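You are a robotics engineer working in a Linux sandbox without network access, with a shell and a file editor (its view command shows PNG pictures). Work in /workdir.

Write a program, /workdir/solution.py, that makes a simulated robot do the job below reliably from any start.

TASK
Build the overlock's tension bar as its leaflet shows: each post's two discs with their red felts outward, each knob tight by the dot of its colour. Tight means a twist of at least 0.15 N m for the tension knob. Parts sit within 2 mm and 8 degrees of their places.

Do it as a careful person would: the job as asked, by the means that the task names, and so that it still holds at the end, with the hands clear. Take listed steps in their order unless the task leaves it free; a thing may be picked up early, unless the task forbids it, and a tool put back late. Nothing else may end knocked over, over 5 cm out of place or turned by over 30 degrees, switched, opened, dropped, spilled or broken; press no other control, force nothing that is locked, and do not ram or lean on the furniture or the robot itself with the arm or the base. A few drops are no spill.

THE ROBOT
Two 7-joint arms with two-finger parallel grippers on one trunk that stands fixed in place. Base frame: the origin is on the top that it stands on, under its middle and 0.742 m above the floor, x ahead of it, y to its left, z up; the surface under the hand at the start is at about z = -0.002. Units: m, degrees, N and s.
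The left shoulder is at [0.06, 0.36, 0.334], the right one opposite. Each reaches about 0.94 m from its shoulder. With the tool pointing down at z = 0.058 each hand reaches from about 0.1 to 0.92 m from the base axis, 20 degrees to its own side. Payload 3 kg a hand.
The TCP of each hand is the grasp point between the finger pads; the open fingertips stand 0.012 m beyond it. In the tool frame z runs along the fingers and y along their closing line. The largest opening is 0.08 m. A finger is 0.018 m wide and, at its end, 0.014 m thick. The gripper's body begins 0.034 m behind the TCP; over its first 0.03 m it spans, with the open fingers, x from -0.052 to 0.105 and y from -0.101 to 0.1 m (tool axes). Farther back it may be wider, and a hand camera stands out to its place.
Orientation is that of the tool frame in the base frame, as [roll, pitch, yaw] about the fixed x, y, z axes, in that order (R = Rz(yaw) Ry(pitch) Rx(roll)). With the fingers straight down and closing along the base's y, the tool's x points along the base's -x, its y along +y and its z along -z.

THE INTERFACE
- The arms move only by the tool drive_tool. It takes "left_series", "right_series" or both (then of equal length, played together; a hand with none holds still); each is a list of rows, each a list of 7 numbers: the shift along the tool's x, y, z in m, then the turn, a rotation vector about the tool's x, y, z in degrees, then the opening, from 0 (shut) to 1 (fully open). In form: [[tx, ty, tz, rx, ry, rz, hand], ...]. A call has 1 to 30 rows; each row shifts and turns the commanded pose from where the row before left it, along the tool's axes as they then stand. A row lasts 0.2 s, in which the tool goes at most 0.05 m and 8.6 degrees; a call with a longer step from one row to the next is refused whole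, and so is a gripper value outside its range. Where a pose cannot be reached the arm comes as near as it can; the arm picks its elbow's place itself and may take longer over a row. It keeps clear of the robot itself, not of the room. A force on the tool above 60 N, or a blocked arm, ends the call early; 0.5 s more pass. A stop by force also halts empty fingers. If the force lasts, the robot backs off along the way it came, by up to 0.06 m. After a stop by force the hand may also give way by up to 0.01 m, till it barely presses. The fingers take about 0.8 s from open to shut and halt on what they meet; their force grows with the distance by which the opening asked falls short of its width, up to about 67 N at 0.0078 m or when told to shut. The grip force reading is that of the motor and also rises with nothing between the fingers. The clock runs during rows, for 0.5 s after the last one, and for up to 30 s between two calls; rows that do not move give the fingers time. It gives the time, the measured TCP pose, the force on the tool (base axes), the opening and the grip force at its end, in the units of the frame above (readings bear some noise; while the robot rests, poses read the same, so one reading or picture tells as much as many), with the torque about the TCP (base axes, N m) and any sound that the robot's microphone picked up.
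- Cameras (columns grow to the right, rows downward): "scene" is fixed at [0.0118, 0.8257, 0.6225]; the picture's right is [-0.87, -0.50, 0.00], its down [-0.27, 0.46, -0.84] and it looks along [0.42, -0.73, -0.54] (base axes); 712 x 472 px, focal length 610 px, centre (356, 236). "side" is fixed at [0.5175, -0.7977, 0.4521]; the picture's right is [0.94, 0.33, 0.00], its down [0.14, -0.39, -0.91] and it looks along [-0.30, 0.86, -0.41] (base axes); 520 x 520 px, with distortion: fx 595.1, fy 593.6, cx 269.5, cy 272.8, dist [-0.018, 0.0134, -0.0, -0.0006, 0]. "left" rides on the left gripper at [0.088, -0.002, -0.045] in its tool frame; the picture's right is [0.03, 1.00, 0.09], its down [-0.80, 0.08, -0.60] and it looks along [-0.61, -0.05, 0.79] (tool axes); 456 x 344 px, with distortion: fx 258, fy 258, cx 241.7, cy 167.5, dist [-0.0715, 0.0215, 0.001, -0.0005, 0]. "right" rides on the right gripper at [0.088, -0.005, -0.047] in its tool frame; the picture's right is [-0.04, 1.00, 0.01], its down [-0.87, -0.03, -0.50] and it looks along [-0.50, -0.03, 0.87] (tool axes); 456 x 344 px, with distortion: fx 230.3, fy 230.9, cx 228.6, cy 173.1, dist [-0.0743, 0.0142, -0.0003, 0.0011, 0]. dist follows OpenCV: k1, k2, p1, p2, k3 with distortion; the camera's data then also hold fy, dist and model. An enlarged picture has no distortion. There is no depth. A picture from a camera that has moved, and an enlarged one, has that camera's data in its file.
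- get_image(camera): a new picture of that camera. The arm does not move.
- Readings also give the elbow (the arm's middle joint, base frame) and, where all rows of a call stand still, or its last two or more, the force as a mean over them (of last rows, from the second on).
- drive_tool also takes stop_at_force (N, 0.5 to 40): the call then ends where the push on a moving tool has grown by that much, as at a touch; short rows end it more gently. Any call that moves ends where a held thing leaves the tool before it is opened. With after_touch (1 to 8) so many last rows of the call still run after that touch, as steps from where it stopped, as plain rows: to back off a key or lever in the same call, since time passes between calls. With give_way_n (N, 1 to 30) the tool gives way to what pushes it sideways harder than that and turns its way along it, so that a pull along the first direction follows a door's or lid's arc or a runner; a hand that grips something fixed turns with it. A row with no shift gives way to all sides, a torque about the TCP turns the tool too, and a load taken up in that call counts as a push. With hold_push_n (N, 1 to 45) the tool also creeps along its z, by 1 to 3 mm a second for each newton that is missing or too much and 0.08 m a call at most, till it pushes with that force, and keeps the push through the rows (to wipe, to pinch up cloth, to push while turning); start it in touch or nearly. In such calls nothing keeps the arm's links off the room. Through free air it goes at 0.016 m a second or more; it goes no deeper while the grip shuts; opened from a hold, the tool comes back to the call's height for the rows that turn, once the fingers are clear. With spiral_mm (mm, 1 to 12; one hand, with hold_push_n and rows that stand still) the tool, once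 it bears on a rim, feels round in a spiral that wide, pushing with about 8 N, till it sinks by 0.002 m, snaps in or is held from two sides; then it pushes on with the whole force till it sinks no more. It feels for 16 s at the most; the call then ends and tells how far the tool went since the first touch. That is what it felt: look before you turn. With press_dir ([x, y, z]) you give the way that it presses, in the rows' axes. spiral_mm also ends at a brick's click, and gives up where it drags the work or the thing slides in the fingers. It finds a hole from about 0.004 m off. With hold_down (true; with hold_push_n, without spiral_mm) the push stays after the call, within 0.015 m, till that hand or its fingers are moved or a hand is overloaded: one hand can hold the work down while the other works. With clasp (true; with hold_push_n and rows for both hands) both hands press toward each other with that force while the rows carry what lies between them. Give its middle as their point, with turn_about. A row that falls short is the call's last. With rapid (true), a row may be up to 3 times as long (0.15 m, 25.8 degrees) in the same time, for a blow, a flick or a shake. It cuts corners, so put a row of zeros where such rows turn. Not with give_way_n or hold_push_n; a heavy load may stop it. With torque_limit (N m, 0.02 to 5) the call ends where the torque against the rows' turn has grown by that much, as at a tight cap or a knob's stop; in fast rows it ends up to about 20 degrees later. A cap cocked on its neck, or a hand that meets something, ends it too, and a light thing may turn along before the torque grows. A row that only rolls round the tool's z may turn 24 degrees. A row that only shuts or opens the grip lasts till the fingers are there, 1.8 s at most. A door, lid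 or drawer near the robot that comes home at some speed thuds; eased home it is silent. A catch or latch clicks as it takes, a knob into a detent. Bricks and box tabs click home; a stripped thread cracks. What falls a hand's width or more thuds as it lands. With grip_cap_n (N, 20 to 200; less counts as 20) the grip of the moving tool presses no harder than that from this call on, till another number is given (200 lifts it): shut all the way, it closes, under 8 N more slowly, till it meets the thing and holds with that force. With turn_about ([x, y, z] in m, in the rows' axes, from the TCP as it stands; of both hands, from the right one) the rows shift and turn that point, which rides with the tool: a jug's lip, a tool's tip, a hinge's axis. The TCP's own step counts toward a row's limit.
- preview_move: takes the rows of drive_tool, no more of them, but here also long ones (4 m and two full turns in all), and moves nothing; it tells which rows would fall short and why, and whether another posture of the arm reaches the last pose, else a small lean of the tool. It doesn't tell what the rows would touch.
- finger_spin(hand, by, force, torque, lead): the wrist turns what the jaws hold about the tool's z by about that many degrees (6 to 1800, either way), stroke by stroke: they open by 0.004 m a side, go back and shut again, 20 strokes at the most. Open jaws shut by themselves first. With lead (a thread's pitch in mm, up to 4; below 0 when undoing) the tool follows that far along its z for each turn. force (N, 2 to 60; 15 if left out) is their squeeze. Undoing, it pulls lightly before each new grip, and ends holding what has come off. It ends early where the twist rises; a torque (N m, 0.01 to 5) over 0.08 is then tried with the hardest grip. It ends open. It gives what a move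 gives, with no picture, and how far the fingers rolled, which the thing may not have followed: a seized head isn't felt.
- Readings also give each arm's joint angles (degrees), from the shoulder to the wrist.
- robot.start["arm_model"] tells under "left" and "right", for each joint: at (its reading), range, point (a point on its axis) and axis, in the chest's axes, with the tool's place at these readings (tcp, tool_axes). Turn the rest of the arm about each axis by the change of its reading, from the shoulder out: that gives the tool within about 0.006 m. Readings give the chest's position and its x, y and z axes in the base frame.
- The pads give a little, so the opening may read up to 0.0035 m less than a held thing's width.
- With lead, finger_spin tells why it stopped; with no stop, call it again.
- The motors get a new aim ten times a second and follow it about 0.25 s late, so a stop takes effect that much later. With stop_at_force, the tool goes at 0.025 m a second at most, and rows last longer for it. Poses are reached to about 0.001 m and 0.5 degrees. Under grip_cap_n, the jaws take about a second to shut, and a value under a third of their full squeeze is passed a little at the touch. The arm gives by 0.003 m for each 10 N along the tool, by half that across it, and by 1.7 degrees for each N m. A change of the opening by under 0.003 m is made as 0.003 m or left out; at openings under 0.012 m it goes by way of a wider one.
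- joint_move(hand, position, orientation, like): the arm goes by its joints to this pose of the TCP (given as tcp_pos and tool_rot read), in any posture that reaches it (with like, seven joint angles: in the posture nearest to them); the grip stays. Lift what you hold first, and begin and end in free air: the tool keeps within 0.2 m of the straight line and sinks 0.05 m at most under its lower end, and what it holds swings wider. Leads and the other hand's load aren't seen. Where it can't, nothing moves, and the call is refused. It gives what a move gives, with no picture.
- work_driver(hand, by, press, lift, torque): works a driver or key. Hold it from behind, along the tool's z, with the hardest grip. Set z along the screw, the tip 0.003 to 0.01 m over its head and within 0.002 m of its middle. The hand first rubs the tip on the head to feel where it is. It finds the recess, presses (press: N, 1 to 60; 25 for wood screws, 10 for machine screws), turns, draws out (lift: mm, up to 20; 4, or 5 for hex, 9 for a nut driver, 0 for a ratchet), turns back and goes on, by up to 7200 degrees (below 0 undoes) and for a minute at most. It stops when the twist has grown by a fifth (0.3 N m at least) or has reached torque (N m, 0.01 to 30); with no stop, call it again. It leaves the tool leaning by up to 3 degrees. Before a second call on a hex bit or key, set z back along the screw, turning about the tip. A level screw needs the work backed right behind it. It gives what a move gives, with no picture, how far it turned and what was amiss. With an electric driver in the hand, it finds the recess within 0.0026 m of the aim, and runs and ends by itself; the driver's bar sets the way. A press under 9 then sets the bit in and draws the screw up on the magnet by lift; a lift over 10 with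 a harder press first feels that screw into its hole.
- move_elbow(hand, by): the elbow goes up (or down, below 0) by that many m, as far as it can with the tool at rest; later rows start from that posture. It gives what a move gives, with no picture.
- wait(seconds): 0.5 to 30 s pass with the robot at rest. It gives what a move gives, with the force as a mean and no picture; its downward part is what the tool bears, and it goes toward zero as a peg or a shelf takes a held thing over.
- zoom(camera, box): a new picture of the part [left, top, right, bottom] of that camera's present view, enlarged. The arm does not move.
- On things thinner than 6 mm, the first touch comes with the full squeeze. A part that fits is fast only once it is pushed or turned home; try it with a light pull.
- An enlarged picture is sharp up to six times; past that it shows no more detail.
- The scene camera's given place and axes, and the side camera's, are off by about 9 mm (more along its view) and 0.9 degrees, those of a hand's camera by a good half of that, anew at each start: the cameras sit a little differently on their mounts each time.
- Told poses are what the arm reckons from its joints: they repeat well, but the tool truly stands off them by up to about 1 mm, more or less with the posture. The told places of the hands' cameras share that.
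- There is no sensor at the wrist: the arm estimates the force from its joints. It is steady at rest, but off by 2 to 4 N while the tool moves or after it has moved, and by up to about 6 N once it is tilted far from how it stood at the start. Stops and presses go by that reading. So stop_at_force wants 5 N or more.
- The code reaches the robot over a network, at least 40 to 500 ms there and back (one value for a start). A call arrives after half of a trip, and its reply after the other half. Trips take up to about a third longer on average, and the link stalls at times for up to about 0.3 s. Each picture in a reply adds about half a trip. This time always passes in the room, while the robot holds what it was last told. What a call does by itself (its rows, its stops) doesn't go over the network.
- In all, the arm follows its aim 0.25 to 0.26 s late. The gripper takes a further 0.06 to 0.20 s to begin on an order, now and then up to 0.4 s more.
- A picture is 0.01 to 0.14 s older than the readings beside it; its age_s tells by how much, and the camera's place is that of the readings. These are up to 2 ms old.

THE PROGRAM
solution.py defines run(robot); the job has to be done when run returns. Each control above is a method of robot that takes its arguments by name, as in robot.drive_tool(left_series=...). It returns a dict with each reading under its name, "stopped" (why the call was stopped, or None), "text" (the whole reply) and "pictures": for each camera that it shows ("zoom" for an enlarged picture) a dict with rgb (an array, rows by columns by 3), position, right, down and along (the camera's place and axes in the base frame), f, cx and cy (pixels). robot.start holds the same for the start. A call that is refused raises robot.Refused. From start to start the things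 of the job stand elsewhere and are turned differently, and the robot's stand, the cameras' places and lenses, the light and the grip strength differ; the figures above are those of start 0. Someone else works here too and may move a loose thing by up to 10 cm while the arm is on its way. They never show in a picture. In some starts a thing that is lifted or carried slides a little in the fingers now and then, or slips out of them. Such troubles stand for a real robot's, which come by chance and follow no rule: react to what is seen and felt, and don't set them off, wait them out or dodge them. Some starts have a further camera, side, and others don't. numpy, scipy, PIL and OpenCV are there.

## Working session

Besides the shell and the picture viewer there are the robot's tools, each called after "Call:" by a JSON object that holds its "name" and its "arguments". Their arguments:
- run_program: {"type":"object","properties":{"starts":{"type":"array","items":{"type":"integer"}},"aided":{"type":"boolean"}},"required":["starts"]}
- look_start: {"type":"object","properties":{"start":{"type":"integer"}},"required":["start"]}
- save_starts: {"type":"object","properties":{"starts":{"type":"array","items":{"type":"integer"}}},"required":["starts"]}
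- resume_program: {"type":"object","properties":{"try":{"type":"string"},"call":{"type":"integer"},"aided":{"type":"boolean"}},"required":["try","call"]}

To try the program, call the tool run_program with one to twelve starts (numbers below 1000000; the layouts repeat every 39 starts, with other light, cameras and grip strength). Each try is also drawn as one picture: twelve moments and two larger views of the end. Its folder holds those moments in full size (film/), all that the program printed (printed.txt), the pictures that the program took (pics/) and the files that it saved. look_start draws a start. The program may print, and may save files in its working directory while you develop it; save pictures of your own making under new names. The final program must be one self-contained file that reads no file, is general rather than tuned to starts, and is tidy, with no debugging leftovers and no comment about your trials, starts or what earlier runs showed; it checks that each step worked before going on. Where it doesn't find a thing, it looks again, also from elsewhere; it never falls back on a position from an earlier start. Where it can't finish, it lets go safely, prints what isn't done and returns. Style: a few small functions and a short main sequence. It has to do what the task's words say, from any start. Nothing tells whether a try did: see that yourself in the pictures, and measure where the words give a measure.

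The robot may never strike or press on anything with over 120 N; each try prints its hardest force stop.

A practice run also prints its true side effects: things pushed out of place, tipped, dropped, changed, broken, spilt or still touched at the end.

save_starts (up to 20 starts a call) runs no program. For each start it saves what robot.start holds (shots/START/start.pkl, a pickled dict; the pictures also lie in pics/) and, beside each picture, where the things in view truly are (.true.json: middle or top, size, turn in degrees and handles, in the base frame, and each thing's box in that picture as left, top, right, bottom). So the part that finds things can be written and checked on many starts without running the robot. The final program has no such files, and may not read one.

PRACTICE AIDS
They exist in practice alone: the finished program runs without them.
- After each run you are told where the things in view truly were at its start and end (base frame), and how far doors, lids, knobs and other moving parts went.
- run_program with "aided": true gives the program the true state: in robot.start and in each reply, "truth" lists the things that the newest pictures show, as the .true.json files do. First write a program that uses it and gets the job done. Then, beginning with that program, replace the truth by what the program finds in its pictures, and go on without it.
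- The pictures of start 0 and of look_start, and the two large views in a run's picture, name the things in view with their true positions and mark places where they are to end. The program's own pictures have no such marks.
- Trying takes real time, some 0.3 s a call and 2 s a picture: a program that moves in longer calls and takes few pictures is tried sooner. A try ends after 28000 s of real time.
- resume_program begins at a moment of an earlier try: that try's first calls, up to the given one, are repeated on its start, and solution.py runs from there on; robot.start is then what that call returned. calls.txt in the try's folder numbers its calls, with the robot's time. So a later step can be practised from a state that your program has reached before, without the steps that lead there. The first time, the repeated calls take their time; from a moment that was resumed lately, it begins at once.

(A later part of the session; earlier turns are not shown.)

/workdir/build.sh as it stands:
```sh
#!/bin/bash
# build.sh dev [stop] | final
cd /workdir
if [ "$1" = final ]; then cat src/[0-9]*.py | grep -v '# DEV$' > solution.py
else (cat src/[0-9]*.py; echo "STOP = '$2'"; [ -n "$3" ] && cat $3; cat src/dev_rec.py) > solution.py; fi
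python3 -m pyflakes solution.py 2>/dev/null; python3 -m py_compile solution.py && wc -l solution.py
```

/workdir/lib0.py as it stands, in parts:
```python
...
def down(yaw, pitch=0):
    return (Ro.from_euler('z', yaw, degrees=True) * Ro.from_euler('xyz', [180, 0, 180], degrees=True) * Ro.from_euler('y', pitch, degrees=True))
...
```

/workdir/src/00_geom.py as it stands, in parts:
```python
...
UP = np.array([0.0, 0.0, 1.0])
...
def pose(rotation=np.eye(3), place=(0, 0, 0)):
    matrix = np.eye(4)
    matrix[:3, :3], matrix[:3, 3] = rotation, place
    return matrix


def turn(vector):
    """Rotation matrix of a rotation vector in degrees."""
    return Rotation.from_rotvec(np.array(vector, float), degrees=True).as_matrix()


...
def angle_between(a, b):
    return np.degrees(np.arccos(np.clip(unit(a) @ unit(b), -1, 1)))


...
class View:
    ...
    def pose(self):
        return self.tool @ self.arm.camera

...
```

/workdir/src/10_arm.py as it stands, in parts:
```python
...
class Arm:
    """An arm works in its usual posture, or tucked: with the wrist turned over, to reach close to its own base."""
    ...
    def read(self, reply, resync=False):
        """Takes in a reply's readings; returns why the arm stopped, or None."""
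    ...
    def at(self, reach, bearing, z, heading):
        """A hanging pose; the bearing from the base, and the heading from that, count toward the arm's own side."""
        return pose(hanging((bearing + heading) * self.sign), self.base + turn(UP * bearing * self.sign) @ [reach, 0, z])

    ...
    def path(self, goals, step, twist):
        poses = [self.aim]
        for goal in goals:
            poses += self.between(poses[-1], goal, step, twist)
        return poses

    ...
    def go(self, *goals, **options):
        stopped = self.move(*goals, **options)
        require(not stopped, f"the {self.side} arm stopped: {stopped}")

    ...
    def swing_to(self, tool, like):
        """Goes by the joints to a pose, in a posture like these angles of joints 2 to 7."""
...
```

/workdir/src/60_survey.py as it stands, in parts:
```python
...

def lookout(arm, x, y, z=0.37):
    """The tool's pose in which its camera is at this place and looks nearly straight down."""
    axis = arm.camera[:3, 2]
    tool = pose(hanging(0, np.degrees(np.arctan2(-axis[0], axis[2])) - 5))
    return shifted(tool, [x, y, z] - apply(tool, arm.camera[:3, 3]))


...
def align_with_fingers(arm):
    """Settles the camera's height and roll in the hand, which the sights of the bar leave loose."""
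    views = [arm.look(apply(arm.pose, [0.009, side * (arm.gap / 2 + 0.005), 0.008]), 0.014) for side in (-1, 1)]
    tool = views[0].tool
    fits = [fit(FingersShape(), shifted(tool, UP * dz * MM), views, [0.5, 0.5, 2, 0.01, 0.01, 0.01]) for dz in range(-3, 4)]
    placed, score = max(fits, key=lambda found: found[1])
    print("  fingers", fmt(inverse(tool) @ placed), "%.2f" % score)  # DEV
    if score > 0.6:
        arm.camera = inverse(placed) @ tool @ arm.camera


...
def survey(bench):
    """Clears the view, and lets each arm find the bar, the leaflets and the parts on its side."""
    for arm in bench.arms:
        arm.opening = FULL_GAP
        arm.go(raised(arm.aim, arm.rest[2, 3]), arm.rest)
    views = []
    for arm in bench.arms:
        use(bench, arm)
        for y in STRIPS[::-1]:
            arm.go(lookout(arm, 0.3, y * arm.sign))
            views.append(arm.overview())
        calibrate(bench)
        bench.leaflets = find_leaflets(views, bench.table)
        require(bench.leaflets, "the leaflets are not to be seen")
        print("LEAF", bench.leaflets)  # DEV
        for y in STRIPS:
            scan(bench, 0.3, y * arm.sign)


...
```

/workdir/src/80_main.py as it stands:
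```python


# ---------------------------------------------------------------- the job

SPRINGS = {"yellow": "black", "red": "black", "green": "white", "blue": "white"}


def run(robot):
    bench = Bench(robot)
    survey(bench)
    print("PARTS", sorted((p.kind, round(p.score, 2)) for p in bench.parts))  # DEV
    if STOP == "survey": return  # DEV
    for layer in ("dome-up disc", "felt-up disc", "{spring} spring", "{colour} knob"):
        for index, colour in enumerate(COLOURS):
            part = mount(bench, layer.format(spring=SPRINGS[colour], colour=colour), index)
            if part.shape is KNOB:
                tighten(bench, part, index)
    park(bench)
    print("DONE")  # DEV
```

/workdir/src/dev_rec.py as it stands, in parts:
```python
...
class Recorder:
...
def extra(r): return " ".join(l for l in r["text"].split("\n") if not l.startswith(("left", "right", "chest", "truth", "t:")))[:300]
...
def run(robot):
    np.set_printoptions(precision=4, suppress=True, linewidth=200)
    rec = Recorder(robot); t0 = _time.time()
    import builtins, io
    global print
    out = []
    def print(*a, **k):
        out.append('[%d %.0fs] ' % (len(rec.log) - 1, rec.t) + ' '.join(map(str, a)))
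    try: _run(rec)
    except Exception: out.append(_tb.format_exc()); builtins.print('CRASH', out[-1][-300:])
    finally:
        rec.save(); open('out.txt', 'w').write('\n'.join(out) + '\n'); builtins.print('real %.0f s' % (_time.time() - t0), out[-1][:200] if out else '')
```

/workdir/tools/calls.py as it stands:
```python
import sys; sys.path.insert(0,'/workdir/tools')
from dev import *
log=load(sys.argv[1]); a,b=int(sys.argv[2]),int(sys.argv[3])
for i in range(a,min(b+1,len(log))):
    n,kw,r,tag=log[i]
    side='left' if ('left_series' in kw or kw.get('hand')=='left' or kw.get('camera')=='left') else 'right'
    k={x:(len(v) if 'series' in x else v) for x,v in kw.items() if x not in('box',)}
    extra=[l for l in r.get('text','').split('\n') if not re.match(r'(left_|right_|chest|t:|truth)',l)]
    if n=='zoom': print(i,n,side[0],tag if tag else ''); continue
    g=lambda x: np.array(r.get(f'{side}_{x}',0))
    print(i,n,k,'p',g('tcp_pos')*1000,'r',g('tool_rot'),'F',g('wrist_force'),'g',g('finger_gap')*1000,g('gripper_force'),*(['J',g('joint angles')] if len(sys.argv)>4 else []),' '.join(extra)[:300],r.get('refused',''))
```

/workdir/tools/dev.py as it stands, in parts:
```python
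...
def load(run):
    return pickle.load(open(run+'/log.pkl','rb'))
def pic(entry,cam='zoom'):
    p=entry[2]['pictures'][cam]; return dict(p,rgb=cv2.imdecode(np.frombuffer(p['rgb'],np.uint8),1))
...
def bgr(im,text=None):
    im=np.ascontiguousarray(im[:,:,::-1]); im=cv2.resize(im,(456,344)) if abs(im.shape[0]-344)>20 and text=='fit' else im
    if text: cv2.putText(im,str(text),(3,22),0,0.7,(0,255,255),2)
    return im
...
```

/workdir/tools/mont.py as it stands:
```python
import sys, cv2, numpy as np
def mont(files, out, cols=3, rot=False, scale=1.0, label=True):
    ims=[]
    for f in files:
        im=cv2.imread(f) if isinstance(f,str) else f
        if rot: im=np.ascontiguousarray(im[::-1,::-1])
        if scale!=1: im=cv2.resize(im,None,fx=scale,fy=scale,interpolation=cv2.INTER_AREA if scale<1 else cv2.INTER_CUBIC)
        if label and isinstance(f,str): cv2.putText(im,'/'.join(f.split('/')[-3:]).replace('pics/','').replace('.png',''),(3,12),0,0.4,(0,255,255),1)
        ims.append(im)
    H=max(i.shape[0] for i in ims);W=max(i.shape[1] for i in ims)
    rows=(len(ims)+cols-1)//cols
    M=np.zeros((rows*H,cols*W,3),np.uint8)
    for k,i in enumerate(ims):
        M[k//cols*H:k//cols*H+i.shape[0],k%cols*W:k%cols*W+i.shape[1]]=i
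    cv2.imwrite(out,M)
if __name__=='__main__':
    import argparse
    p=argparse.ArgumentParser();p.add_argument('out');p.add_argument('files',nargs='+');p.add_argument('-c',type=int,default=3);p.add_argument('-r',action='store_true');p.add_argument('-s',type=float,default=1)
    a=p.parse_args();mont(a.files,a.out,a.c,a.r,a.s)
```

Call:
{"name": "run_program", "arguments": {"starts": [2,7,10,14], "aided": true}}

```text
start 2: the program ran to its end; ended at 122 s after 110 calls; force stops 0; side effects: none; picture: runs/024_start2/film.png
truly, at the start (base frame, m): tension bar middle [0.264, 0.065, 0.024], turned -10.0 degrees; tension disc middle [0.347, -0.141, 0.013], turned -69.0 degrees; tension disc middle [0.432, -0.114, 0.013], turned -78.0 degrees; needle spring middle [0.3, 0.398, 0.01], turned 50.0 degrees; tension disc middle [0.449, -0.163, 0.013], turned 121.0 degrees; tension disc middle [0.363, -0.191, 0.013], turned -68.0 degrees; needle spring middle [0.249, 0.416, 0.01], turned -152.0 degrees; tension disc middle [0.379, -0.24, 0.013], turned 113.0 degrees; tension disc middle [0.465, -0.212, 0.013], turned -71.0 degrees; looper spring middle [0.238, 0.262, 0.01], turned 171.0 degrees; tension disc middle [0.481, -0.262, 0.013], turned 103.0 degrees; tension disc middle [0.396, -0.29, 0.013], turned 128.0 degrees; looper spring middle [0.198, 0.292, 0.01], turned -159.0 degrees; tension knob middle [0.251, 0.369, 0.011], turned -5.0 degrees; tension knob middle [0.294, 0.453, 0.011], turned -43.0 degrees; tension knob middle [0.468, -0.286, 0.011], turned 119.0 degrees
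truly, at the end (base frame, m): tension bar middle [0.264, 0.065, 0.024], turned -10.0 degrees; tension disc middle [0.347, -0.141, 0.013], turned -69.0 degrees; tension disc middle [0.432, -0.114, 0.013], turned -78.0 degrees; needle spring middle [0.3, 0.398, 0.01], turned 50.0 degrees; tension disc middle [0.449, -0.163, 0.013], turned 121.0 degrees; tension disc middle [0.363, -0.191, 0.013], turned -68.0 degrees; needle spring middle [0.249, 0.416, 0.01], turned -152.0 degrees; tension disc middle [0.379, -0.24, 0.013], turned 113.0 degrees; tension disc middle [0.465, -0.212, 0.013], turned -71.0 degrees; looper spring middle [0.238, 0.262, 0.01], turned 171.0 degrees; tension disc middle [0.481, -0.262, 0.013], turned 103.0 degrees; tension disc middle [0.396, -0.29, 0.013], turned 128.0 degrees; looper spring middle [0.198, 0.292, 0.01], turned -159.0 degrees; tension knob middle [0.251, 0.369, 0.011], turned -5.0 degrees; tension knob middle [0.294, 0.453, 0.011], turned -43.0 degrees; tension knob middle [0.468, -0.286, 0.011], turned 119.0 degrees
real 89 s [110 119s] PARTS [('black spring', np.float64(0.94)), ('black spring', np.float64(0.99)), ('blue knob', np.float64(0.9)), ('dome-up disc', np.float64(0.86)), ('dome-up disc', np.float64(0.87)), ('dome

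start 7: the program ran to its end; ended at 86 s after 113 calls; force stops 0; side effects: none; picture: runs/024_start7/film.png
truly, at the start (base frame, m): tension bar middle [0.249, 0.087, 0.024], turned -83.0 degrees; tension disc middle [0.236, 0.466, 0.013], turned 62.0 degrees; tension disc middle [0.324, 0.444, 0.013], turned 83.0 degrees; needle spring middle [0.302, -0.179, 0.01], turned -63.0 degrees; tension disc middle [0.311, 0.394, 0.013], turned 98.0 degrees; tension disc middle [0.223, 0.416, 0.013], turned -123.0 degrees; needle spring middle [0.317, -0.088, 0.002], turned -90.0 degrees; tension disc middle [0.21, 0.366, 0.013], turned 65.0 degrees; tension disc middle [0.297, 0.343, 0.013], turned 86.0 degrees; looper spring middle [0.272, -0.103, 0.002], turned -107.0 degrees; tension disc middle [0.283, 0.293, 0.013], turned 67.0 degrees; tension disc middle [0.196, 0.316, 0.013], turned -108.0 degrees; looper spring middle [0.405, -0.149, 0.01], turned 27.0 degrees; tension knob middle [0.445, -0.123, 0.011], turned -54.0 degrees; tension knob middle [0.345, -0.146, 0.011], turned 3.0 degrees; tension knob middle [0.452, -0.286, 0.011], turned -138.0 degrees
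truly, at the end (base frame, m): tension bar middle [0.249, 0.087, 0.024], turned -83.0 degrees; tension disc middle [0.236, 0.466, 0.013], turned 62.0 degrees; tension disc middle [0.324, 0.444, 0.013], turned 83.0 degrees; needle spring middle [0.302, -0.179, 0.01], turned -63.0 degrees; tension disc middle [0.311, 0.394, 0.013], turned 98.0 degrees; tension disc middle [0.223, 0.416, 0.013], turned -123.0 degrees; needle spring middle [0.317, -0.088, 0.002], turned -90.0 degrees; tension disc middle [0.21, 0.366, 0.013], turned 65.0 degrees; tension disc middle [0.297, 0.343, 0.013], turned 86.0 degrees; looper spring middle [0.272, -0.103, 0.002], turned -107.0 degrees; tension disc middle [0.283, 0.293, 0.013], turned 67.0 degrees; tension disc middle [0.196, 0.316, 0.013], turned -108.0 degrees; looper spring middle [0.405, -0.149, 0.01], turned 27.0 degrees; tension knob middle [0.445, -0.123, 0.011], turned -54.0 degrees; tension knob middle [0.345, -0.146, 0.011], turned 3.0 degrees; tension knob middle [0.452, -0.286, 0.011], turned -138.0 degrees
real 74 s [113 85s] PARTS [('black spring', np.float64(0.86)), ('black spring', np.float64(0.91)), ('blue knob', np.float64(0.94)), ('dome-up disc', np.float64(0.92)), ('dome-up disc', np.float64(0.93)), ('dome

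start 10: the program ran to its end; ended at 40 s after 36 calls; force stops 0; side effects: none; picture: runs/024_start10/film.png
truly, at the start (base frame, m): tension bar middle [0.423, 0.02, 0.023], turned -108.0 degrees; tension disc middle [0.429, 0.35, 0.011], turned 91.0 degrees; tension disc middle [0.518, 0.335, 0.011], turned 67.0 degrees; needle spring middle [0.245, -0.18, 0.008], turned 85.0 degrees; tension disc middle [0.509, 0.283, 0.011], turned 87.0 degrees; tension disc middle [0.42, 0.299, 0.011], turned 68.0 degrees; needle spring middle [0.258, -0.217, 0.008], turned 88.0 degrees; tension disc middle [0.411, 0.247, 0.011], turned 72.0 degrees; tension disc middle [0.5, 0.233, 0.011], turned 89.0 degrees; looper spring middle [0.303, -0.218, 0.008], turned 91.0 degrees; tension disc middle [0.492, 0.181, 0.011], turned -121.0 degrees; tension disc middle [0.402, 0.196, 0.011], turned -111.0 degrees; looper spring middle [0.434, -0.307, 0.0], turned 106.0 degrees; tension knob middle [0.418, -0.206, 0.01], turned -75.0 degrees; tension knob middle [0.35, -0.285, 0.01], turned -100.0 degrees; tension knob middle [0.346, -0.204, 0.01], turned -70.0 degrees
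truly, at the end (base frame, m): tension bar middle [0.423, 0.02, 0.023], turned -108.0 degrees; tension disc middle [0.429, 0.35, 0.011], turned 91.0 degrees; tension disc middle [0.518, 0.335, 0.011], turned 67.0 degrees; needle spring middle [0.245, -0.18, 0.008], turned 85.0 degrees; tension disc middle [0.509, 0.283, 0.011], turned 87.0 degrees; tension disc middle [0.42, 0.299, 0.011], turned 68.0 degrees; needle spring middle [0.258, -0.217, 0.008], turned 88.0 degrees; tension disc middle [0.411, 0.247, 0.011], turned 72.0 degrees; tension disc middle [0.5, 0.233, 0.011], turned 89.0 degrees; looper spring middle [0.303, -0.218, 0.008], turned 91.0 degrees; tension disc middle [0.492, 0.181, 0.011], turned -121.0 degrees; tension disc middle [0.402, 0.196, 0.011], turned -111.0 degrees; looper spring middle [0.434, -0.307, 0.0], turned 106.0 degrees; tension knob middle [0.418, -0.206, 0.01], turned -75.0 degrees; tension knob middle [0.35, -0.285, 0.01], turned -100.0 degrees; tension knob middle [0.346, -0.204, 0.01], turned -70.0 degrees
CRASH ~^^^^^^^
  File "solution.py", line 862, in survey
    require(bench.leaflets, "the leaflets are not to be seen")
    ~~~~~~~^^^^^^^^^^^^^^^^^^^^^^^^^^^^^^^^^^^^^^^^^^^^^^^^^^^
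  File "solution.py", line 21, in require
    raise Trouble(complaint)
<run_path>.Trouble: the leaflets are not to be seen

real 27 s Traceback (most recent call last):
  File "solution.py", line 1123, in run
    try: _run(rec)
         ~~~~^^^^^
  File "solution.py", line 1074, in run
    survey(bench)
    ~~~~~~^^^^^^^
  File "sol

start 14: the program ran to its end; ended at 88 s after 115 calls; force stops 0; side effects: none; picture: runs/024_start14/film.png
truly, at the start (base frame, m): tension bar middle [0.217, -0.094, 0.028], turned -179.0 degrees; tension disc middle [0.203, 0.346, 0.017], turned 71.0 degrees; tension disc middle [0.293, 0.343, 0.017], turned -81.0 degrees; needle spring middle [0.168, -0.209, 0.014], turned -138.0 degrees; tension disc middle [0.291, 0.291, 0.017], turned -107.0 degrees; tension disc middle [0.201, 0.294, 0.017], turned -103.0 degrees; needle spring middle [0.197, -0.232, 0.014], turned -74.0 degrees; tension disc middle [0.199, 0.242, 0.017], turned 77.0 degrees; tension disc middle [0.289, 0.239, 0.017], turned -64.0 degrees; looper spring middle [0.321, -0.187, 0.014], turned 151.0 degrees; tension disc middle [0.288, 0.187, 0.017], turned -96.0 degrees; tension disc middle [0.197, 0.19, 0.017], turned -95.0 degrees; looper spring middle [0.297, -0.25, 0.014], turned 11.0 degrees; tension knob middle [0.357, -0.23, 0.015], turned 40.0 degrees; tension knob middle [0.282, -0.213, 0.015], turned -133.0 degrees; tension knob middle [0.309, -0.349, 0.015], turned 134.0 degrees
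truly, at the end (base frame, m): tension bar middle [0.217, -0.094, 0.028], turned -179.0 degrees; tension disc middle [0.203, 0.346, 0.017], turned 71.0 degrees; tension disc middle [0.293, 0.343, 0.017], turned -81.0 degrees; needle spring middle [0.168, -0.209, 0.014], turned -138.0 degrees; tension disc middle [0.291, 0.291, 0.017], turned -107.0 degrees; tension disc middle [0.201, 0.294, 0.017], turned -103.0 degrees; needle spring middle [0.197, -0.232, 0.014], turned -74.0 degrees; tension disc middle [0.289, 0.239, 0.017], turned -64.0 degrees; looper spring middle [0.321, -0.187, 0.014], turned 151.0 degrees; tension disc middle [0.288, 0.187, 0.017], turned -96.0 degrees; tension disc middle [0.197, 0.19, 0.017], turned -95.0 degrees; looper spring middle [0.297, -0.25, 0.014], turned 11.0 degrees; tension knob middle [0.357, -0.23, 0.015], turned 40.0 degrees; tension knob middle [0.282, -0.213, 0.015], turned -133.0 degrees; tension knob middle [0.309, -0.349, 0.015], turned 134.0 degrees; tension knob middle [0.351, -0.269, 0.015], turned 31.0 degrees
real 76 s [115 87s] PARTS [('black spring', np.float64(0.81)), ('black spring', np.float64(0.82)), ('blue knob', np.float64(0.95)), ('dome-up disc', np.float64(0.92)), ('dome-up disc', np.float64(0.93)), ('dome
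```

```bash
cd /workdir && wc -l src/*.py | tr '\n' ' '; echo; for s in 2 7 14 10; do echo == $s; grep -E 'fingers|LEAF|stop' runs/024_start$s/out.txt | sed 's/  */ /g' | cut -c1-120; grep 'bar seen' runs/024_start$s/out.txt | awk '{printf $NF" "}'; grep PARTS runs/024_start$s/out.txt | sed -e "s/np.float64//g" -e "s/[()',]//g" -e 's/-up disc//g' -e 's/ spring//g' -e 's/ knob//g'; echo -n 'false: '; grep 'TRUE none' runs/024_start$s/out.txt | awk '{printf $(NF-2)" "}'; echo; done; du -sh runs/024_start2
cat > tools/show.py <<'E'
import sys; sys.path.insert(0,'/workdir/tools')
from dev import *
log=load(sys.argv[1]); ix=[]
for a in sys.argv[2:]:
    ix+=list(range(int(a.split('-')[0]),int(a.split('-')[-1])+1))
ims=[bgr(cv2.resize(pic(log[i])['rgb'],(400,300)),i) for i in ix if i<len(log) and log[i][0]=='zoom']
mont(ims,'/workdir/tmp/a.png',min(4,len(ims)))
E
python3 tools/show.py runs/024_start10 0-11
```

```text
  148 src/00_geom.py   142 src/10_arm.py   115 src/20_edges.py    86 src/30_shapes.py   120 src/40_spots.py   131 src/50_bench.py   133 src/60_survey.py   189 src/70_work.py    19 src/80_main.py    42 src/dev_rec.py  1125 total 
== 2
[36 39s] fingers [0.16 0.08 1.03] ax [-0. 0.] 0.99
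[36 39s] LEAF (array([-0.8403, -0.2095, 0.5 ]), np.float64(-0.4496117267961927))
[89 96s] fingers [-0.19 -0.05 3.69] ax [-0. 0.] 0.91
[89 96s] LEAF (array([-0.8403, -0.2095, 0.5 ]), np.float64(-0.4498137905495632))
0.97 0.94 0.83 0.97 0.84 0.87 0.87 0.89 [110 119s] PARTS [black 0.94 black 0.99 blue 0.9 dome 0.86 dome 0.87 dome 0.89 dome 0.89 felt 0.64 felt 0.75 felt 0.92 felt 0.93 green 0.93 red 0.91 white 0.82 white 0.87 yellow 0.92]
false: 0.51 0.51 0.17 0.78 0.43 0.17 0.90 0.26 0.25 0.16 0.23 0.29 0.17 
== 7
[36 28s] fingers [-0.29 -0.43 0.07] ax [-0. -0.] 0.88
[36 28s] LEAF (array([-0.8529, -0.1504, 0.5 ]), np.float64(-0.4083954287682536))
[92 69s] fingers [ 0.48 -0.45 -0.46] ax [0. 0.] 0.99
[92 69s] LEAF (array([-0.8541, -0.1429, 0.5 ]), np.float64(-0.4068844313548657))
0.95 0.93 0.89 0.98 0.90 0.85 0.88 0.94 [113 85s] PARTS [black 0.86 black 0.91 blue 0.94 dome 0.92 dome 0.93 dome 0.96 dome 0.97 felt 0.93 felt 0.93 felt 0.98 felt 0.98 green 0.93 red 0.95 white 0.86 white 0.87 yellow 0.94]
false: 0.46 0.43 0.57 0.34 0.34 0.25 0.22 0.45 0.34 0.47 0.27 0.94 0.20 0.22 0.15 
== 14
[36 30s] fingers [ 0.05 -0.36 1.28] ax [-0. -0.] 0.87
[36 30s] LEAF (array([-0.8659, -0.0151, 0.5 ]), np.float64(-0.3565119704850188))
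[88 70s] fingers [0.02 0.6 0.85] ax [-0. -0.] 0.75
[88 70s] LEAF (array([-0.8659, -0.0151, 0.5 ]), np.float64(-0.3561301331157258))
0.93 0.91 0.81 0.92 0.96 0.91 0.82 0.89 [115 87s] PARTS [black 0.81 black 0.82 blue 0.95 dome 0.92 dome 0.93 dome 0.95 dome 0.97 felt 0.96 felt 0.96 felt 0.97 felt 0.97 green 0.94 red 0.94 white 0.81 white 0.86 yellow 0.93]
false: 0.33 0.23 0.22 0.21 0.31 0.56 0.25 0.40 0.46 0.20 0.38 0.19 0.95 0.34 0.40 0.28 0.28 0.28 0.39 
== 10
[36 37s] fingers [ 0.16 -0.07 -0.92] ax [ 0. -0.] 0.99
0.87 0.89 0.91 0.94 false: 
25M	runs/024_start2
```

View /workdir/tmp/a.png

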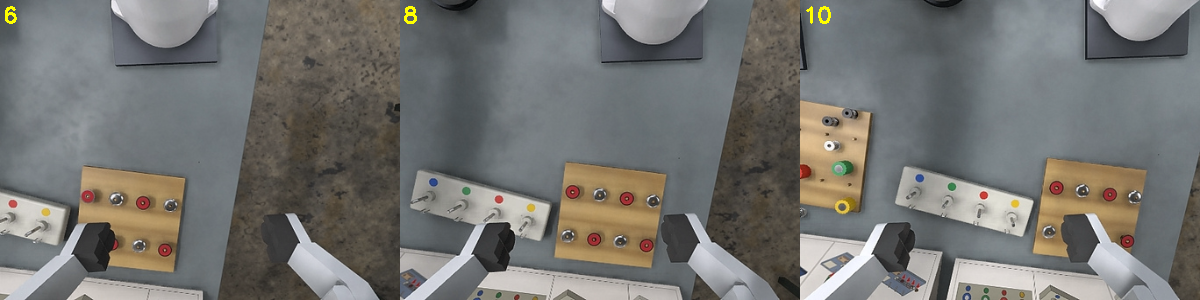

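```bash
cd /workdir && python3 - <<'E'
s=open('src/60_survey.py').read()
s=s.replace('''def lookout(arm, x, y, z=0.37):
    """The tool's pose in which its camera is at this place and looks nearly straight down."""''','''def lookout(arm, x, y, ahead=5):
    """The tool's pose in which its camera is high over this place and looks down, and so many degrees ahead."""''')
s=s.replace("axis[2])) - 5))","axis[2])) - ahead))").replace("[x, y, z] - apply","[x, y, 0.37] - apply")
s=s.replace("arm.go(lookout(arm, 0.3, y * arm.sign))","arm.go(lookout(arm, 0.3, y * arm.sign, ahead=35))").replace("range(-3, 4)","range(-5, 6)")
open('src/60_survey.py','w').write(s)
s=open('src/80_main.py').read()
s=s.replace('sorted((p.kind, round(p.score, 2)) for p in bench.parts)','len(bench.parts), *sorted("%s:%.2f" % (p.kind[:4], p.score) for p in bench.parts)')
open('src/80_main.py','w').write(s)
s=open('src/dev_rec.py').read()
s=s.replace("builtins.print('CRASH', out[-1][-300:])","out.append('CRASH ' + out[-1].strip().split('\\n')[-1])").replace("[:200] if out","[:100] if out")
open('src/dev_rec.py','w').write(s)
E
./build.sh dev
```

```text
1126 solution.py
```

Call:
{"name": "run_program", "arguments": {"starts": [3,10,11], "aided": true}}

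```text
start 3: the program ran to its end; ended at 207 s after 190 calls; force stops 0; side effects: tb low2 is still touched; picture: runs/025_start3/film.png
truly, at the start (base frame, m): tension bar middle [0.25, 0.09, 0.028], turned 6.0 degrees; tension disc middle [0.352, -0.217, 0.016], turned -91.0 degrees; tension disc middle [0.442, -0.222, 0.016], turned -83.0 degrees; needle spring middle [0.226, 0.269, 0.013], turned -43.0 degrees; tension disc middle [0.439, -0.274, 0.016], turned -99.0 degrees; tension disc middle [0.349, -0.269, 0.016], turned -101.0 degrees; needle spring middle [0.347, 0.314, 0.013], turned -96.0 degrees; tension disc middle [0.346, -0.321, 0.016], turned 85.0 degrees; tension disc middle [0.436, -0.326, 0.016], turned -109.0 degrees; looper spring middle [0.372, 0.178, 0.013], turned -53.0 degrees; tension disc middle [0.433, -0.377, 0.016], turned 89.0 degrees; tension disc middle [0.343, -0.373, 0.016], turned 107.0 degrees; looper spring middle [0.3, -0.418, 0.005], turned 57.0 degrees; tension knob middle [0.409, 0.23, 0.015], turned 148.0 degrees; tension knob middle [0.348, 0.223, 0.015], turned 23.0 degrees; tension knob middle [0.292, 0.281, 0.015], turned 51.0 degrees
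truly, at the end (base frame, m): tension bar middle [0.25, 0.09, 0.028], turned 6.0 degrees; tension disc middle [0.157, 0.082, 0.029], turned -84.0 degrees; tension disc middle [0.442, -0.222, 0.016], turned -83.0 degrees; needle spring middle [0.226, 0.269, 0.013], turned -43.0 degrees; tension disc middle [0.219, 0.089, 0.029], turned -47.0 degrees; tension disc middle [0.349, -0.269, 0.016], turned -101.0 degrees; needle spring middle [0.347, 0.314, 0.013], turned -96.0 degrees; tension disc middle [0.275, -0.179, 0.112], turned 118.0 degrees; tension disc middle [0.436, -0.326, 0.016], turned -109.0 degrees; looper spring middle [0.372, 0.178, 0.013], turned -53.0 degrees; tension disc middle [0.433, -0.377, 0.016], turned 89.0 degrees; tension disc middle [0.343, -0.373, 0.016], turned 107.0 degrees; looper spring middle [0.3, -0.418, 0.005], turned 57.0 degrees; tension knob middle [0.409, 0.23, 0.015], turned 148.0 degrees; tension knob middle [0.348, 0.223, 0.015], turned 23.0 degrees; tension knob middle [0.292, 0.281, 0.015], turned 51.0 degrees
real 168 s CRASH <run_path>.Trouble: it failed again and again

start 10: the program ran to its end; ended at 1147 s after 598 calls; force stops 0; side effects: none; picture: runs/025_start10/film.png
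truly, at the start (base frame, m): tension bar middle [0.423, 0.02, 0.023], turned -108.0 degrees; tension disc middle [0.429, 0.35, 0.011], turned 91.0 degrees; tension disc middle [0.518, 0.335, 0.011], turned 67.0 degrees; needle spring middle [0.245, -0.18, 0.008], turned 85.0 degrees; tension disc middle [0.509, 0.283, 0.011], turned 87.0 degrees; tension disc middle [0.42, 0.299, 0.011], turned 68.0 degrees; needle spring middle [0.258, -0.217, 0.008], turned 88.0 degrees; tension disc middle [0.411, 0.247, 0.011], turned 72.0 degrees; tension disc middle [0.5, 0.233, 0.011], turned 89.0 degrees; looper spring middle [0.303, -0.218, 0.008], turned 91.0 degrees; tension disc middle [0.492, 0.181, 0.011], turned -121.0 degrees; tension disc middle [0.402, 0.196, 0.011], turned -111.0 degrees; looper spring middle [0.434, -0.307, 0.0], turned 106.0 degrees; tension knob middle [0.418, -0.206, 0.01], turned -75.0 degrees; tension knob middle [0.35, -0.285, 0.01], turned -100.0 degrees; tension knob middle [0.346, -0.204, 0.01], turned -70.0 degrees
truly, at the end (base frame, m): tension bar middle [0.425, 0.019, 0.023], turned -112.0 degrees; tension disc middle [0.393, -0.068, 0.024], turned 115.0 degrees; tension disc middle [0.392, -0.068, 0.028], turned 90.0 degrees; needle spring middle [0.462, 0.104, 0.038], turned 169.0 degrees; tension disc middle [0.416, -0.011, 0.024], turned 126.0 degrees; tension disc middle [0.416, -0.01, 0.028], turned 106.0 degrees; needle spring middle [0.439, 0.047, 0.038], turned -159.0 degrees; tension disc middle [0.439, 0.047, 0.024], turned 108.0 degrees; tension disc middle [0.439, 0.047, 0.028], turned 127.0 degrees; looper spring middle [0.416, -0.011, 0.038], turned -172.0 degrees; tension disc middle [0.462, 0.104, 0.024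], turned -84.0 degrees; tension disc middle [0.463, 0.104, 0.028], turned -57.0 degrees; looper spring middle [0.393, -0.068, 0.038], turned -94.0 degrees; tension knob middle [0.462, 0.104, 0.055], turned 147.0 degrees; tension knob middle [0.439, 0.046, 0.055], turned -88.0 degrees; tension knob middle [0.416, -0.011, 0.059], turned 16.0 degrees
real 1493 s CRASH <run_path>.Trouble: it is not on its post

start 11: the program ran to its end; ended at 425 s after 408 calls; force stops 0; side effects: tb spring0 is still touched; picture: runs/025_start11/film.png
truly, at the start (base frame, m): tension bar middle [0.325, 0.014, 0.026], turned 95.0 degrees; tension disc middle [0.37, -0.168, 0.014], turned -75.0 degrees; tension disc middle [0.459, -0.158, 0.014], turned 80.0 degrees; needle spring middle [0.366, 0.337, 0.011], turned -161.0 degrees; tension disc middle [0.465, -0.209, 0.014], turned -88.0 degrees; tension disc middle [0.376, -0.22, 0.014], turned 89.0 degrees; needle spring middle [0.303, -0.228, 0.003], turned -45.0 degrees; tension disc middle [0.383, -0.272, 0.014], turned -101.0 degrees; tension disc middle [0.472, -0.261, 0.014], turned 103.0 degrees; looper spring middle [0.404, 0.31, 0.011], turned 100.0 degrees; tension disc middle [0.478, -0.312, 0.014], turned -99.0 degrees; tension disc middle [0.389, -0.323, 0.014], turned 101.0 degrees; looper spring middle [0.394, -0.366, 0.003], turned 31.0 degrees; tension knob middle [0.315, 0.326, 0.013], turned -22.0 degrees; tension knob middle [0.307, 0.365, 0.013], turned 10.0 degrees; tension knob middle [0.337, 0.278, 0.013], turned -26.0 degrees
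truly, at the end (base frame, m): tension bar middle [0.325, 0.014, 0.026], turned 95.0 degrees; tension disc middle [0.33, -0.078, 0.027], turned -146.0 degrees; tension disc middle [0.325, -0.016, 0.031], turned -141.0 degrees; needle spring middle [0.274, 0.18, 0.104], turned 162.0 degrees; tension disc middle [0.324, -0.016, 0.027], turned -127.0 degrees; tension disc middle [0.33, -0.078, 0.031], turned 21.0 degrees; needle spring middle [0.329, -0.078, 0.041], turned -69.0 degrees; tension disc middle [0.319, 0.045, 0.027], turned -139.0 degrees; tension disc middle [0.319, 0.045, 0.031], turned -116.0 degrees; looper spring middle [0.404, 0.31, 0.011], turned 100.0 degrees; tension disc middle [0.313, 0.107, 0.027], turned 28.0 degrees; tension disc middle [0.313, 0.107, 0.031], turned -118.0 degrees; looper spring middle [0.394, -0.366, 0.003], turned 31.0 degrees; tension knob middle [0.315, 0.326, 0.013], turned -22.0 degrees; tension knob middle [0.307, 0.365, 0.013], turned 10.0 degrees; tension knob middle [0.337, 0.278, 0.013], turned -26.0 degrees
real 373 s CRASH <run_path>.Trouble: it failed again and again
```

```bash
cd /workdir && sq() { sed -e 's/  */ /g' -e 's/\[ /[/g' | cut -c1-${1:-200}; }; for s in 3 11; do grep -v '^ \|^Trace\|^<' runs/025_start$s/out.txt | tail -16 | head -7 | sq 260; echo; done; grep -v '^ \|^Trace\|^<' runs/025_start10/out.txt | grep -A30 'TIGHTEN 1' | head -19 | sq; grep -v '^ \|^Trace\|^<' runs/025_start10/out.txt | tail -9 | sq
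```

```text
[162 169s] MOUNT dome-up disc 2
[164 177s] swung right [78.3 11. -43.4 147. -162.5 -25.9 -20.4]
[165 177s] option right cost 2.0 (best 2.0) reach 0.29 lean 0 room 8.0 [0.2885 7.7633 0.0204 210. ]
[168 181s] seen dome-up disc [345.73 -320.88 16.08] ax [0.7 0.3] 0.84
[168 181s] part [345.71 -320.9 16.05] ax [0.7 0.3] TRUE tension disc 0 [-0.3 0.1 0. ]
[169 183s] creep 14 [0.09 -0. -0.05]
[170 185s] creep 0 [-0.21 0.3 -0.55]

[380 391s] MOUNT black spring 1
[382 399s] swung left [76.7 10.8 -41.8 146.9 -163.1 -25.8 -19.7]
[383 399s] option left cost 2.0 (best 2.0) reach 0.31 lean 0 room 8.5 [0.3078 -4.4499 0.0223 -195. ]
[386 403s] seen black spring [366.04 336.4 11.48] ax [0.3 -0. ] 0.94
[386 403s] part [366.03 336.4 11.47] ax [0.3 -0. ] TRUE needle spring 0 [0. -0.6 0.5]
[387 405s] creep 14 [-0.03 -0.6 0.53]
[388 406s] creep 0 [0.27 0.5 -0.57]

[536 860s] TIGHTEN 1
[538 868s] option right cost 0.0 (best 0.0) reach 0.56 lean 0 room 20.6 [0.5566 47.062 0.0628 90. ]
[543 874s] bar [0.1366 0.4788 0.457 ] [428.54 18.9 14.72] ax [-0. 0.1] 0.90
[544 874s] on post red knob [0.28 0.08 46.56] ax [-0.1 0. ] 0.95
[545 878s] creep 22 [0.43 0.23 -0.35]
[546 880s] creep 0 [0.33 -0.07 0.35]
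[547 924s] spin right [439.6 47.5 61.5] [73.8 31.4 -25.1 123.7 27.4 30.3 118.3] fingers rolled: 720.0 strokes: 5
[549 925s] on post red knob [-0.07 0.17 44.44] ax [0.2 -0. ] 0.97
[550 927s] creep 0 [-0.28 0.44 0.17]
[551 980s] spin right [439. 46.4 59.3] [75.9 32.2 -27. 123.7 28.7 30.5 118.6] fingers rolled: 720.0 strokes: 5
[553 981s] on post red knob [0.6 0.32 42.91] ax [0.4 0. ] 0.96
[554 983s] creep 0 [0.21 -0.39 -0.3 ]
[555 1043s] spin right [439.5 45.5 56.7] [41.1 28.7 5.3 125.4 -6. 25.8 -5.7] fingers rolled: 620.0 strokes: 6 stopped: the twist at the wrist rose to the torque asked for
[557 1044s] on post red knob [2.15 1.58 40.77] ax [0.6 0.3] 0.92
[558 1047s] MOUNT green knob 2
[560 1053s] option left cost 0.5 (best 0.5) reach 0.63 lean 0 room 24.1 [0.6327 -63.0717 0.0173 -105. ]
[562 1060s] seen green knob [345.72 -204.45 8.96] ax [-0.5 -0.2] 0.95
[564 1062s] seen green knob [345.96 -204.23 9.36] ax [-0.3 0.2] 0.95
[564 1062s] part [345.83 -204.32 9.24] ax [-0.3 0. ] TRUE tension knob 0 [-0.2 -0.3 -0.8]
[587 1090s] option left cost 0.2 (best 0.2) reach 0.52 lean 0 room 20.6 [0.5164 -46.1693 0.0628 -90. ]
[592 1094s] bar [-0.244 0.1396 -0.0044] [428.46 16.61 14.17] ax [-0. 0.1] 0.92
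[593 1094s] on post green knob [-0.21 -0.04 46.7 ] ax [0.2 0.2] 0.94
[594 1098s] creep 22 [-0.48 0.64 0.4 ]
[595 1101s] creep 0 [0.42 -0.06 -0.1 ]
[596 1145s] spin left [415.8 -11. 61.5] [-5.7 36.6 47.8 129.7 -50.4 35.5 -191. ] fingers rolled: 720.0 strokes: 5
[598 1146s] on post None [0.23 -1.67 44.71] ax [-0. -0.2] 0.96

CRASH <run_path>.Trouble: it is not on its post
```

```bash
cd /workdir && sq() { sed -e 's/  */ /g' -e 's/\[ /[/g' | cut -c1-${1:-200}; }; grep -h 'post:' runs/025_start{3,11}/out.txt | sq 300 | uniq | sed -n '1p;2p'; grep -A3 'gap' runs/025_start3/out.txt | tail -4 | head -2| sq; python3 tools/calls.py runs/025_start3 173 175 j | sq 330; python3 tools/show.py runs/025_start10 549 557 593 598
```

```text
[174 191s] dome-up disc for the green post: it found no way there; nothing moved
[177 194s] dome-up disc for the green post: it found no way there; nothing moved
[171 186s] gap 25.3 [20.6 25.6 -23.7 147. -133. -13.7 -77.1]
[174 191s] dome-up disc for the green post: it found no way there; nothing moved
173 drive_tool {'right_series': 9} p [274.5 -178.9 115.4] r [-179.9 0.1 62.2] F [0.1 0.1 -0.8] g 25.3 40.2 J [82.2 12.1 -48. 146.8 -159.6 -26.6 -45.7] right joints allow a turn about the tool's z of: [190.0, -160.0] 
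174 joint_move {'hand': 'right', 'position': [0.3127946662292628, -0.147880088803442, 0.19], 'orientation': [-180.0, 0.0, -95.0], 'like': [40.0, -25, 0, 168, 0, 37, -45]} p 0 r 0 F 0 g 0 0 J 0 it found no way there; nothing moved
175 drive_tool {'right_series': 2} p [274.5 -178.9 115.4] r [-179.9 0.1 62.2] F [0.1 0.1 -0.8] g 25.3 40.0 J [82.2 12.1 -48. 146.8 -159.6 -26.6 -45.7] right joints allow a turn about the tool's z of: [190.0, -160.0] 
```

View /workdir/tmp/a.png

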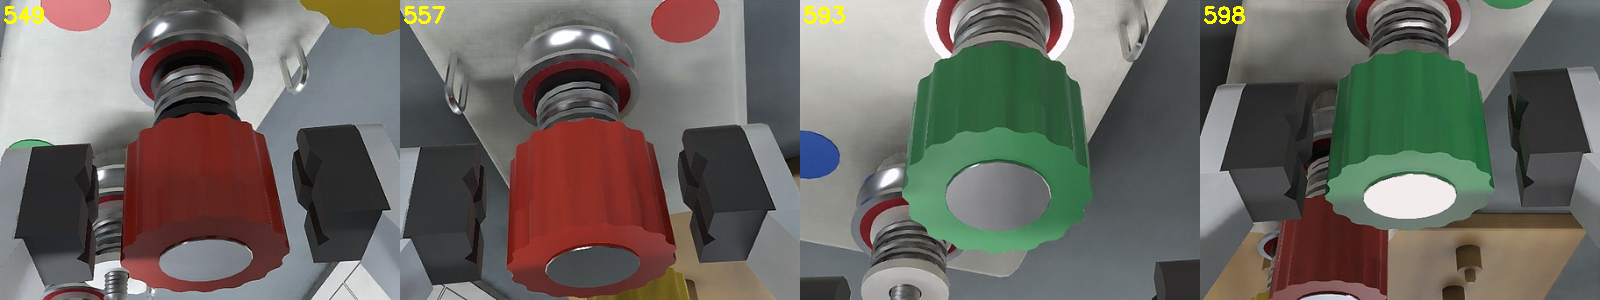

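```bash
cd /workdir && cat > tmp/exp.py <<'E'
def run(robot):
    a=Arm(robot,'right'); a.opening=0
    inner=a.at(0.28,-40,0.115,180)
    def tr(name,T,like):
        try: a.swing_to(T,like); print(name,'ok'); return True
        except robot.Refused as e: print(name,e); return False
    for p,like in [((0.33,-40,0.19,-45),[-25,0,168,0,37,-45]),((0.36,-40,0.16,-45),[-10,0,160,0,30,-45]),((0.40,-40,0.14,-45),[0,0,155,0,25,-45]),((0.40,-40,0.14,-180),[0,0,155,0,25,-180]),((0.45,-40,0.115,-180),[10,0,145,0,25,-180]),((0.36,-40,0.25,-45),[-28,0,160,0,48,-45]),((0.36,-55,0.16,-90),[-10,0,160,0,30,-90]),((0.33,-40,0.19,-150),[-25,0,168,0,37,-150])]:
        if tr(p,a.at(*p),like):
            if not tr('in',inner,[12,-5,150,-155,-22,-45]): 
                for h in (-150,-90,150):
                    if tr('in%d'%h,a.at(0.28,-40,0.115,h),[12,-5,150,-155,-22,-45]): break
                else: return
E
./build.sh dev x tmp/exp.py
```

```text
1138 solution.py
```

Call:
{"name": "resume_program", "arguments": {"try": "025_start3", "call": 173}}

```text
start 3: the program ran to its end; ended at 193 s after 9 calls; force stops 0; side effects: tb low2 is still touched; picture: runs/026_start3/film.png
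truly, at the start (base frame, m): tension bar middle [0.25, 0.09, 0.028], turned 6.0 degrees; tension disc middle [0.352, -0.217, 0.016], turned -91.0 degrees; tension disc middle [0.442, -0.222, 0.016], turned -83.0 degrees; needle spring middle [0.226, 0.269, 0.013], turned -43.0 degrees; tension disc middle [0.439, -0.274, 0.016], turned -99.0 degrees; tension disc middle [0.349, -0.269, 0.016], turned -101.0 degrees; needle spring middle [0.347, 0.314, 0.013], turned -96.0 degrees; tension disc middle [0.346, -0.321, 0.016], turned 85.0 degrees; tension disc middle [0.436, -0.326, 0.016], turned -109.0 degrees; looper spring middle [0.372, 0.178, 0.013], turned -53.0 degrees; tension disc middle [0.433, -0.377, 0.016], turned 89.0 degrees; tension disc middle [0.343, -0.373, 0.016], turned 107.0 degrees; looper spring middle [0.3, -0.418, 0.005], turned 57.0 degrees; tension knob middle [0.409, 0.23, 0.015], turned 148.0 degrees; tension knob middle [0.348, 0.223, 0.015], turned 23.0 degrees; tension knob middle [0.292, 0.281, 0.015], turned 51.0 degrees
truly, at the end (base frame, m): tension bar middle [0.25, 0.09, 0.028], turned 6.0 degrees; tension disc middle [0.157, 0.082, 0.029], turned -84.0 degrees; tension disc middle [0.442, -0.222, 0.016], turned -83.0 degrees; needle spring middle [0.226, 0.269, 0.013], turned -43.0 degrees; tension disc middle [0.219, 0.089, 0.029], turned -47.0 degrees; tension disc middle [0.349, -0.269, 0.016], turned -101.0 degrees; needle spring middle [0.347, 0.314, 0.013], turned -96.0 degrees; tension disc middle [0.275, -0.179, 0.112], turned 118.0 degrees; tension disc middle [0.436, -0.326, 0.016], turned -109.0 degrees; looper spring middle [0.372, 0.178, 0.013], turned -53.0 degrees; tension disc middle [0.433, -0.377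, 0.016], turned 89.0 degrees; tension disc middle [0.343, -0.373, 0.016], turned 107.0 degrees; looper spring middle [0.3, -0.418, 0.005], turned 57.0 degrees; tension knob middle [0.409, 0.23, 0.015], turned 148.0 degrees; tension knob middle [0.348, 0.223, 0.015], turned 23.0 degrees; tension knob middle [0.292, 0.281, 0.015], turned 51.0 degrees
real 4 s [9 0s] (0.33, -40, 0.19, -150) it found no way there; nothing moved
```

```bash
cd /workdir && cat $(ls -d runs/* | tail -1)/out.txt | sed 's/  */ /g' | cut -c1-200
```

```text
[2 0s] (0.33, -40, 0.19, -45) it found no way there; nothing moved
[3 0s] (0.36, -40, 0.16, -45) it found no way there; nothing moved
[4 0s] (0.4, -40, 0.14, -45) it found no way there; nothing moved
[5 0s] (0.4, -40, 0.14, -180) it found no way there; nothing moved
[6 0s] (0.45, -40, 0.115, -180) it found no way there; nothing moved
[7 0s] (0.36, -40, 0.25, -45) it found no way there; nothing moved
[8 0s] (0.36, -55, 0.16, -90) it found no way there; nothing moved
[9 0s] (0.33, -40, 0.19, -150) it found no way there; nothing moved
```

```bash
cd /workdir && cat > tmp/exp.py <<'E'
MODEL={'at': [-18.4, -20.49, 0.67, 143.6, 0.33, 56.94, -17.94], 'point': [[0.06, 0.36, 0.0], [0.06, 0.36, 0.0], [-0.045, 0.3251, 0.296], [0.0287, 0.3486, 0.3249], [0.3777, 0.4611, 0.1843], [0.3777, 0.4611, 0.1843], [0.4614, 0.4881, 0.0772]]}
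def run(robot):
    a=Arm(robot,'right'); a.opening=0; m=robot.start['arm_model']['right']
    def fk(q):
        T=pose(place=robot.start['chest position'])
        for ax,p,d in zip(m['axis'],m['point'],q-np.array(m['at'])):
            R=turn(np.array(ax)*d); T=T@pose(R,p-R@p)
        return T@pose(Rotation.from_matrix(np.array(m['tool_axes']).T).as_matrix(),m['tcp'])
    def tr(name,q):
        T=fk(q)
        try:
            r=robot.joint_move(hand='right',position=T[:3,3].tolist(),orientation=Rotation.from_matrix(T[:3,:3]).as_euler('xyz',degrees=True).tolist(),like=q.tolist()); a.read(r,resync=True); print(name,'ok tilt %.0f'%angle_between(T[:3,2],-UP),q.round(0),a.joints,a.gap,extra(r)); return True
        except robot.Refused as e: print(name,'tilt %.0f'%angle_between(T[:3,2],-UP),e); return False
    q0=a.joints.copy(); q1=np.array([40,-25,0,168,0,37,-45.])
    for way in range(2):
        t=0
        while t<1:
            for dt in (0.67,0.5,0.34,0.25,0.12,0.05):
                if tr('%.2f->%.2f'%(t,min(t+dt,1)),q0+(q1-q0)*min(t+dt,1)): t+=dt; break
            else: return
        q0,q1=q1,q0
E
./build.sh dev x tmp/exp.py
```

```text
1147 solution.py
```

Call:
{"name": "resume_program", "arguments": {"try": "025_start3", "call": 173}}

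```text
start 3: the program ran to its end; ended at 210 s after 25 calls; force stops 0; side effects: tb low2 is still touched; picture: runs/027_start3/film.png
truly, at the start (base frame, m): tension bar middle [0.25, 0.09, 0.028], turned 6.0 degrees; tension disc middle [0.352, -0.217, 0.016], turned -91.0 degrees; tension disc middle [0.442, -0.222, 0.016], turned -83.0 degrees; needle spring middle [0.226, 0.269, 0.013], turned -43.0 degrees; tension disc middle [0.439, -0.274, 0.016], turned -99.0 degrees; tension disc middle [0.349, -0.269, 0.016], turned -101.0 degrees; needle spring middle [0.347, 0.314, 0.013], turned -96.0 degrees; tension disc middle [0.346, -0.321, 0.016], turned 85.0 degrees; tension disc middle [0.436, -0.326, 0.016], turned -109.0 degrees; looper spring middle [0.372, 0.178, 0.013], turned -53.0 degrees; tension disc middle [0.433, -0.377, 0.016], turned 89.0 degrees; tension disc middle [0.343, -0.373, 0.016], turned 107.0 degrees; looper spring middle [0.3, -0.418, 0.005], turned 57.0 degrees; tension knob middle [0.409, 0.23, 0.015], turned 148.0 degrees; tension knob middle [0.348, 0.223, 0.015], turned 23.0 degrees; tension knob middle [0.292, 0.281, 0.015], turned 51.0 degrees
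truly, at the end (base frame, m): tension bar middle [0.25, 0.09, 0.028], turned 6.0 degrees; tension disc middle [0.157, 0.082, 0.029], turned -84.0 degrees; tension disc middle [0.442, -0.222, 0.016], turned -83.0 degrees; needle spring middle [0.226, 0.269, 0.013], turned -43.0 degrees; tension disc middle [0.219, 0.089, 0.029], turned -47.0 degrees; tension disc middle [0.349, -0.269, 0.016], turned -101.0 degrees; needle spring middle [0.347, 0.314, 0.013], turned -96.0 degrees; tension disc middle [0.275, -0.179, 0.113], turned 118.0 degrees; tension disc middle [0.436, -0.326, 0.016], turned -109.0 degrees; looper spring middle [0.372, 0.178, 0.013], turned -53.0 degrees; tension disc middle [0.433, -0.377, 0.016], turned 89.0 degrees; tension disc middle [0.343, -0.373, 0.016], turned 107.0 degrees; looper spring middle [0.3, -0.418, 0.005], turned 57.0 degrees; tension knob middle [0.409, 0.23, 0.015], turned 148.0 degrees; tension knob middle [0.348, 0.223, 0.015], turned 23.0 degrees; tension knob middle [0.292, 0.281, 0.015], turned 51.0 degrees
real 22 s [25 210s] 0.87->1.00 ok tilt 0 [  82.   12.  -48.  147. -160.  -27.  -46.] [  79.3   11.3  -44.3  14
```

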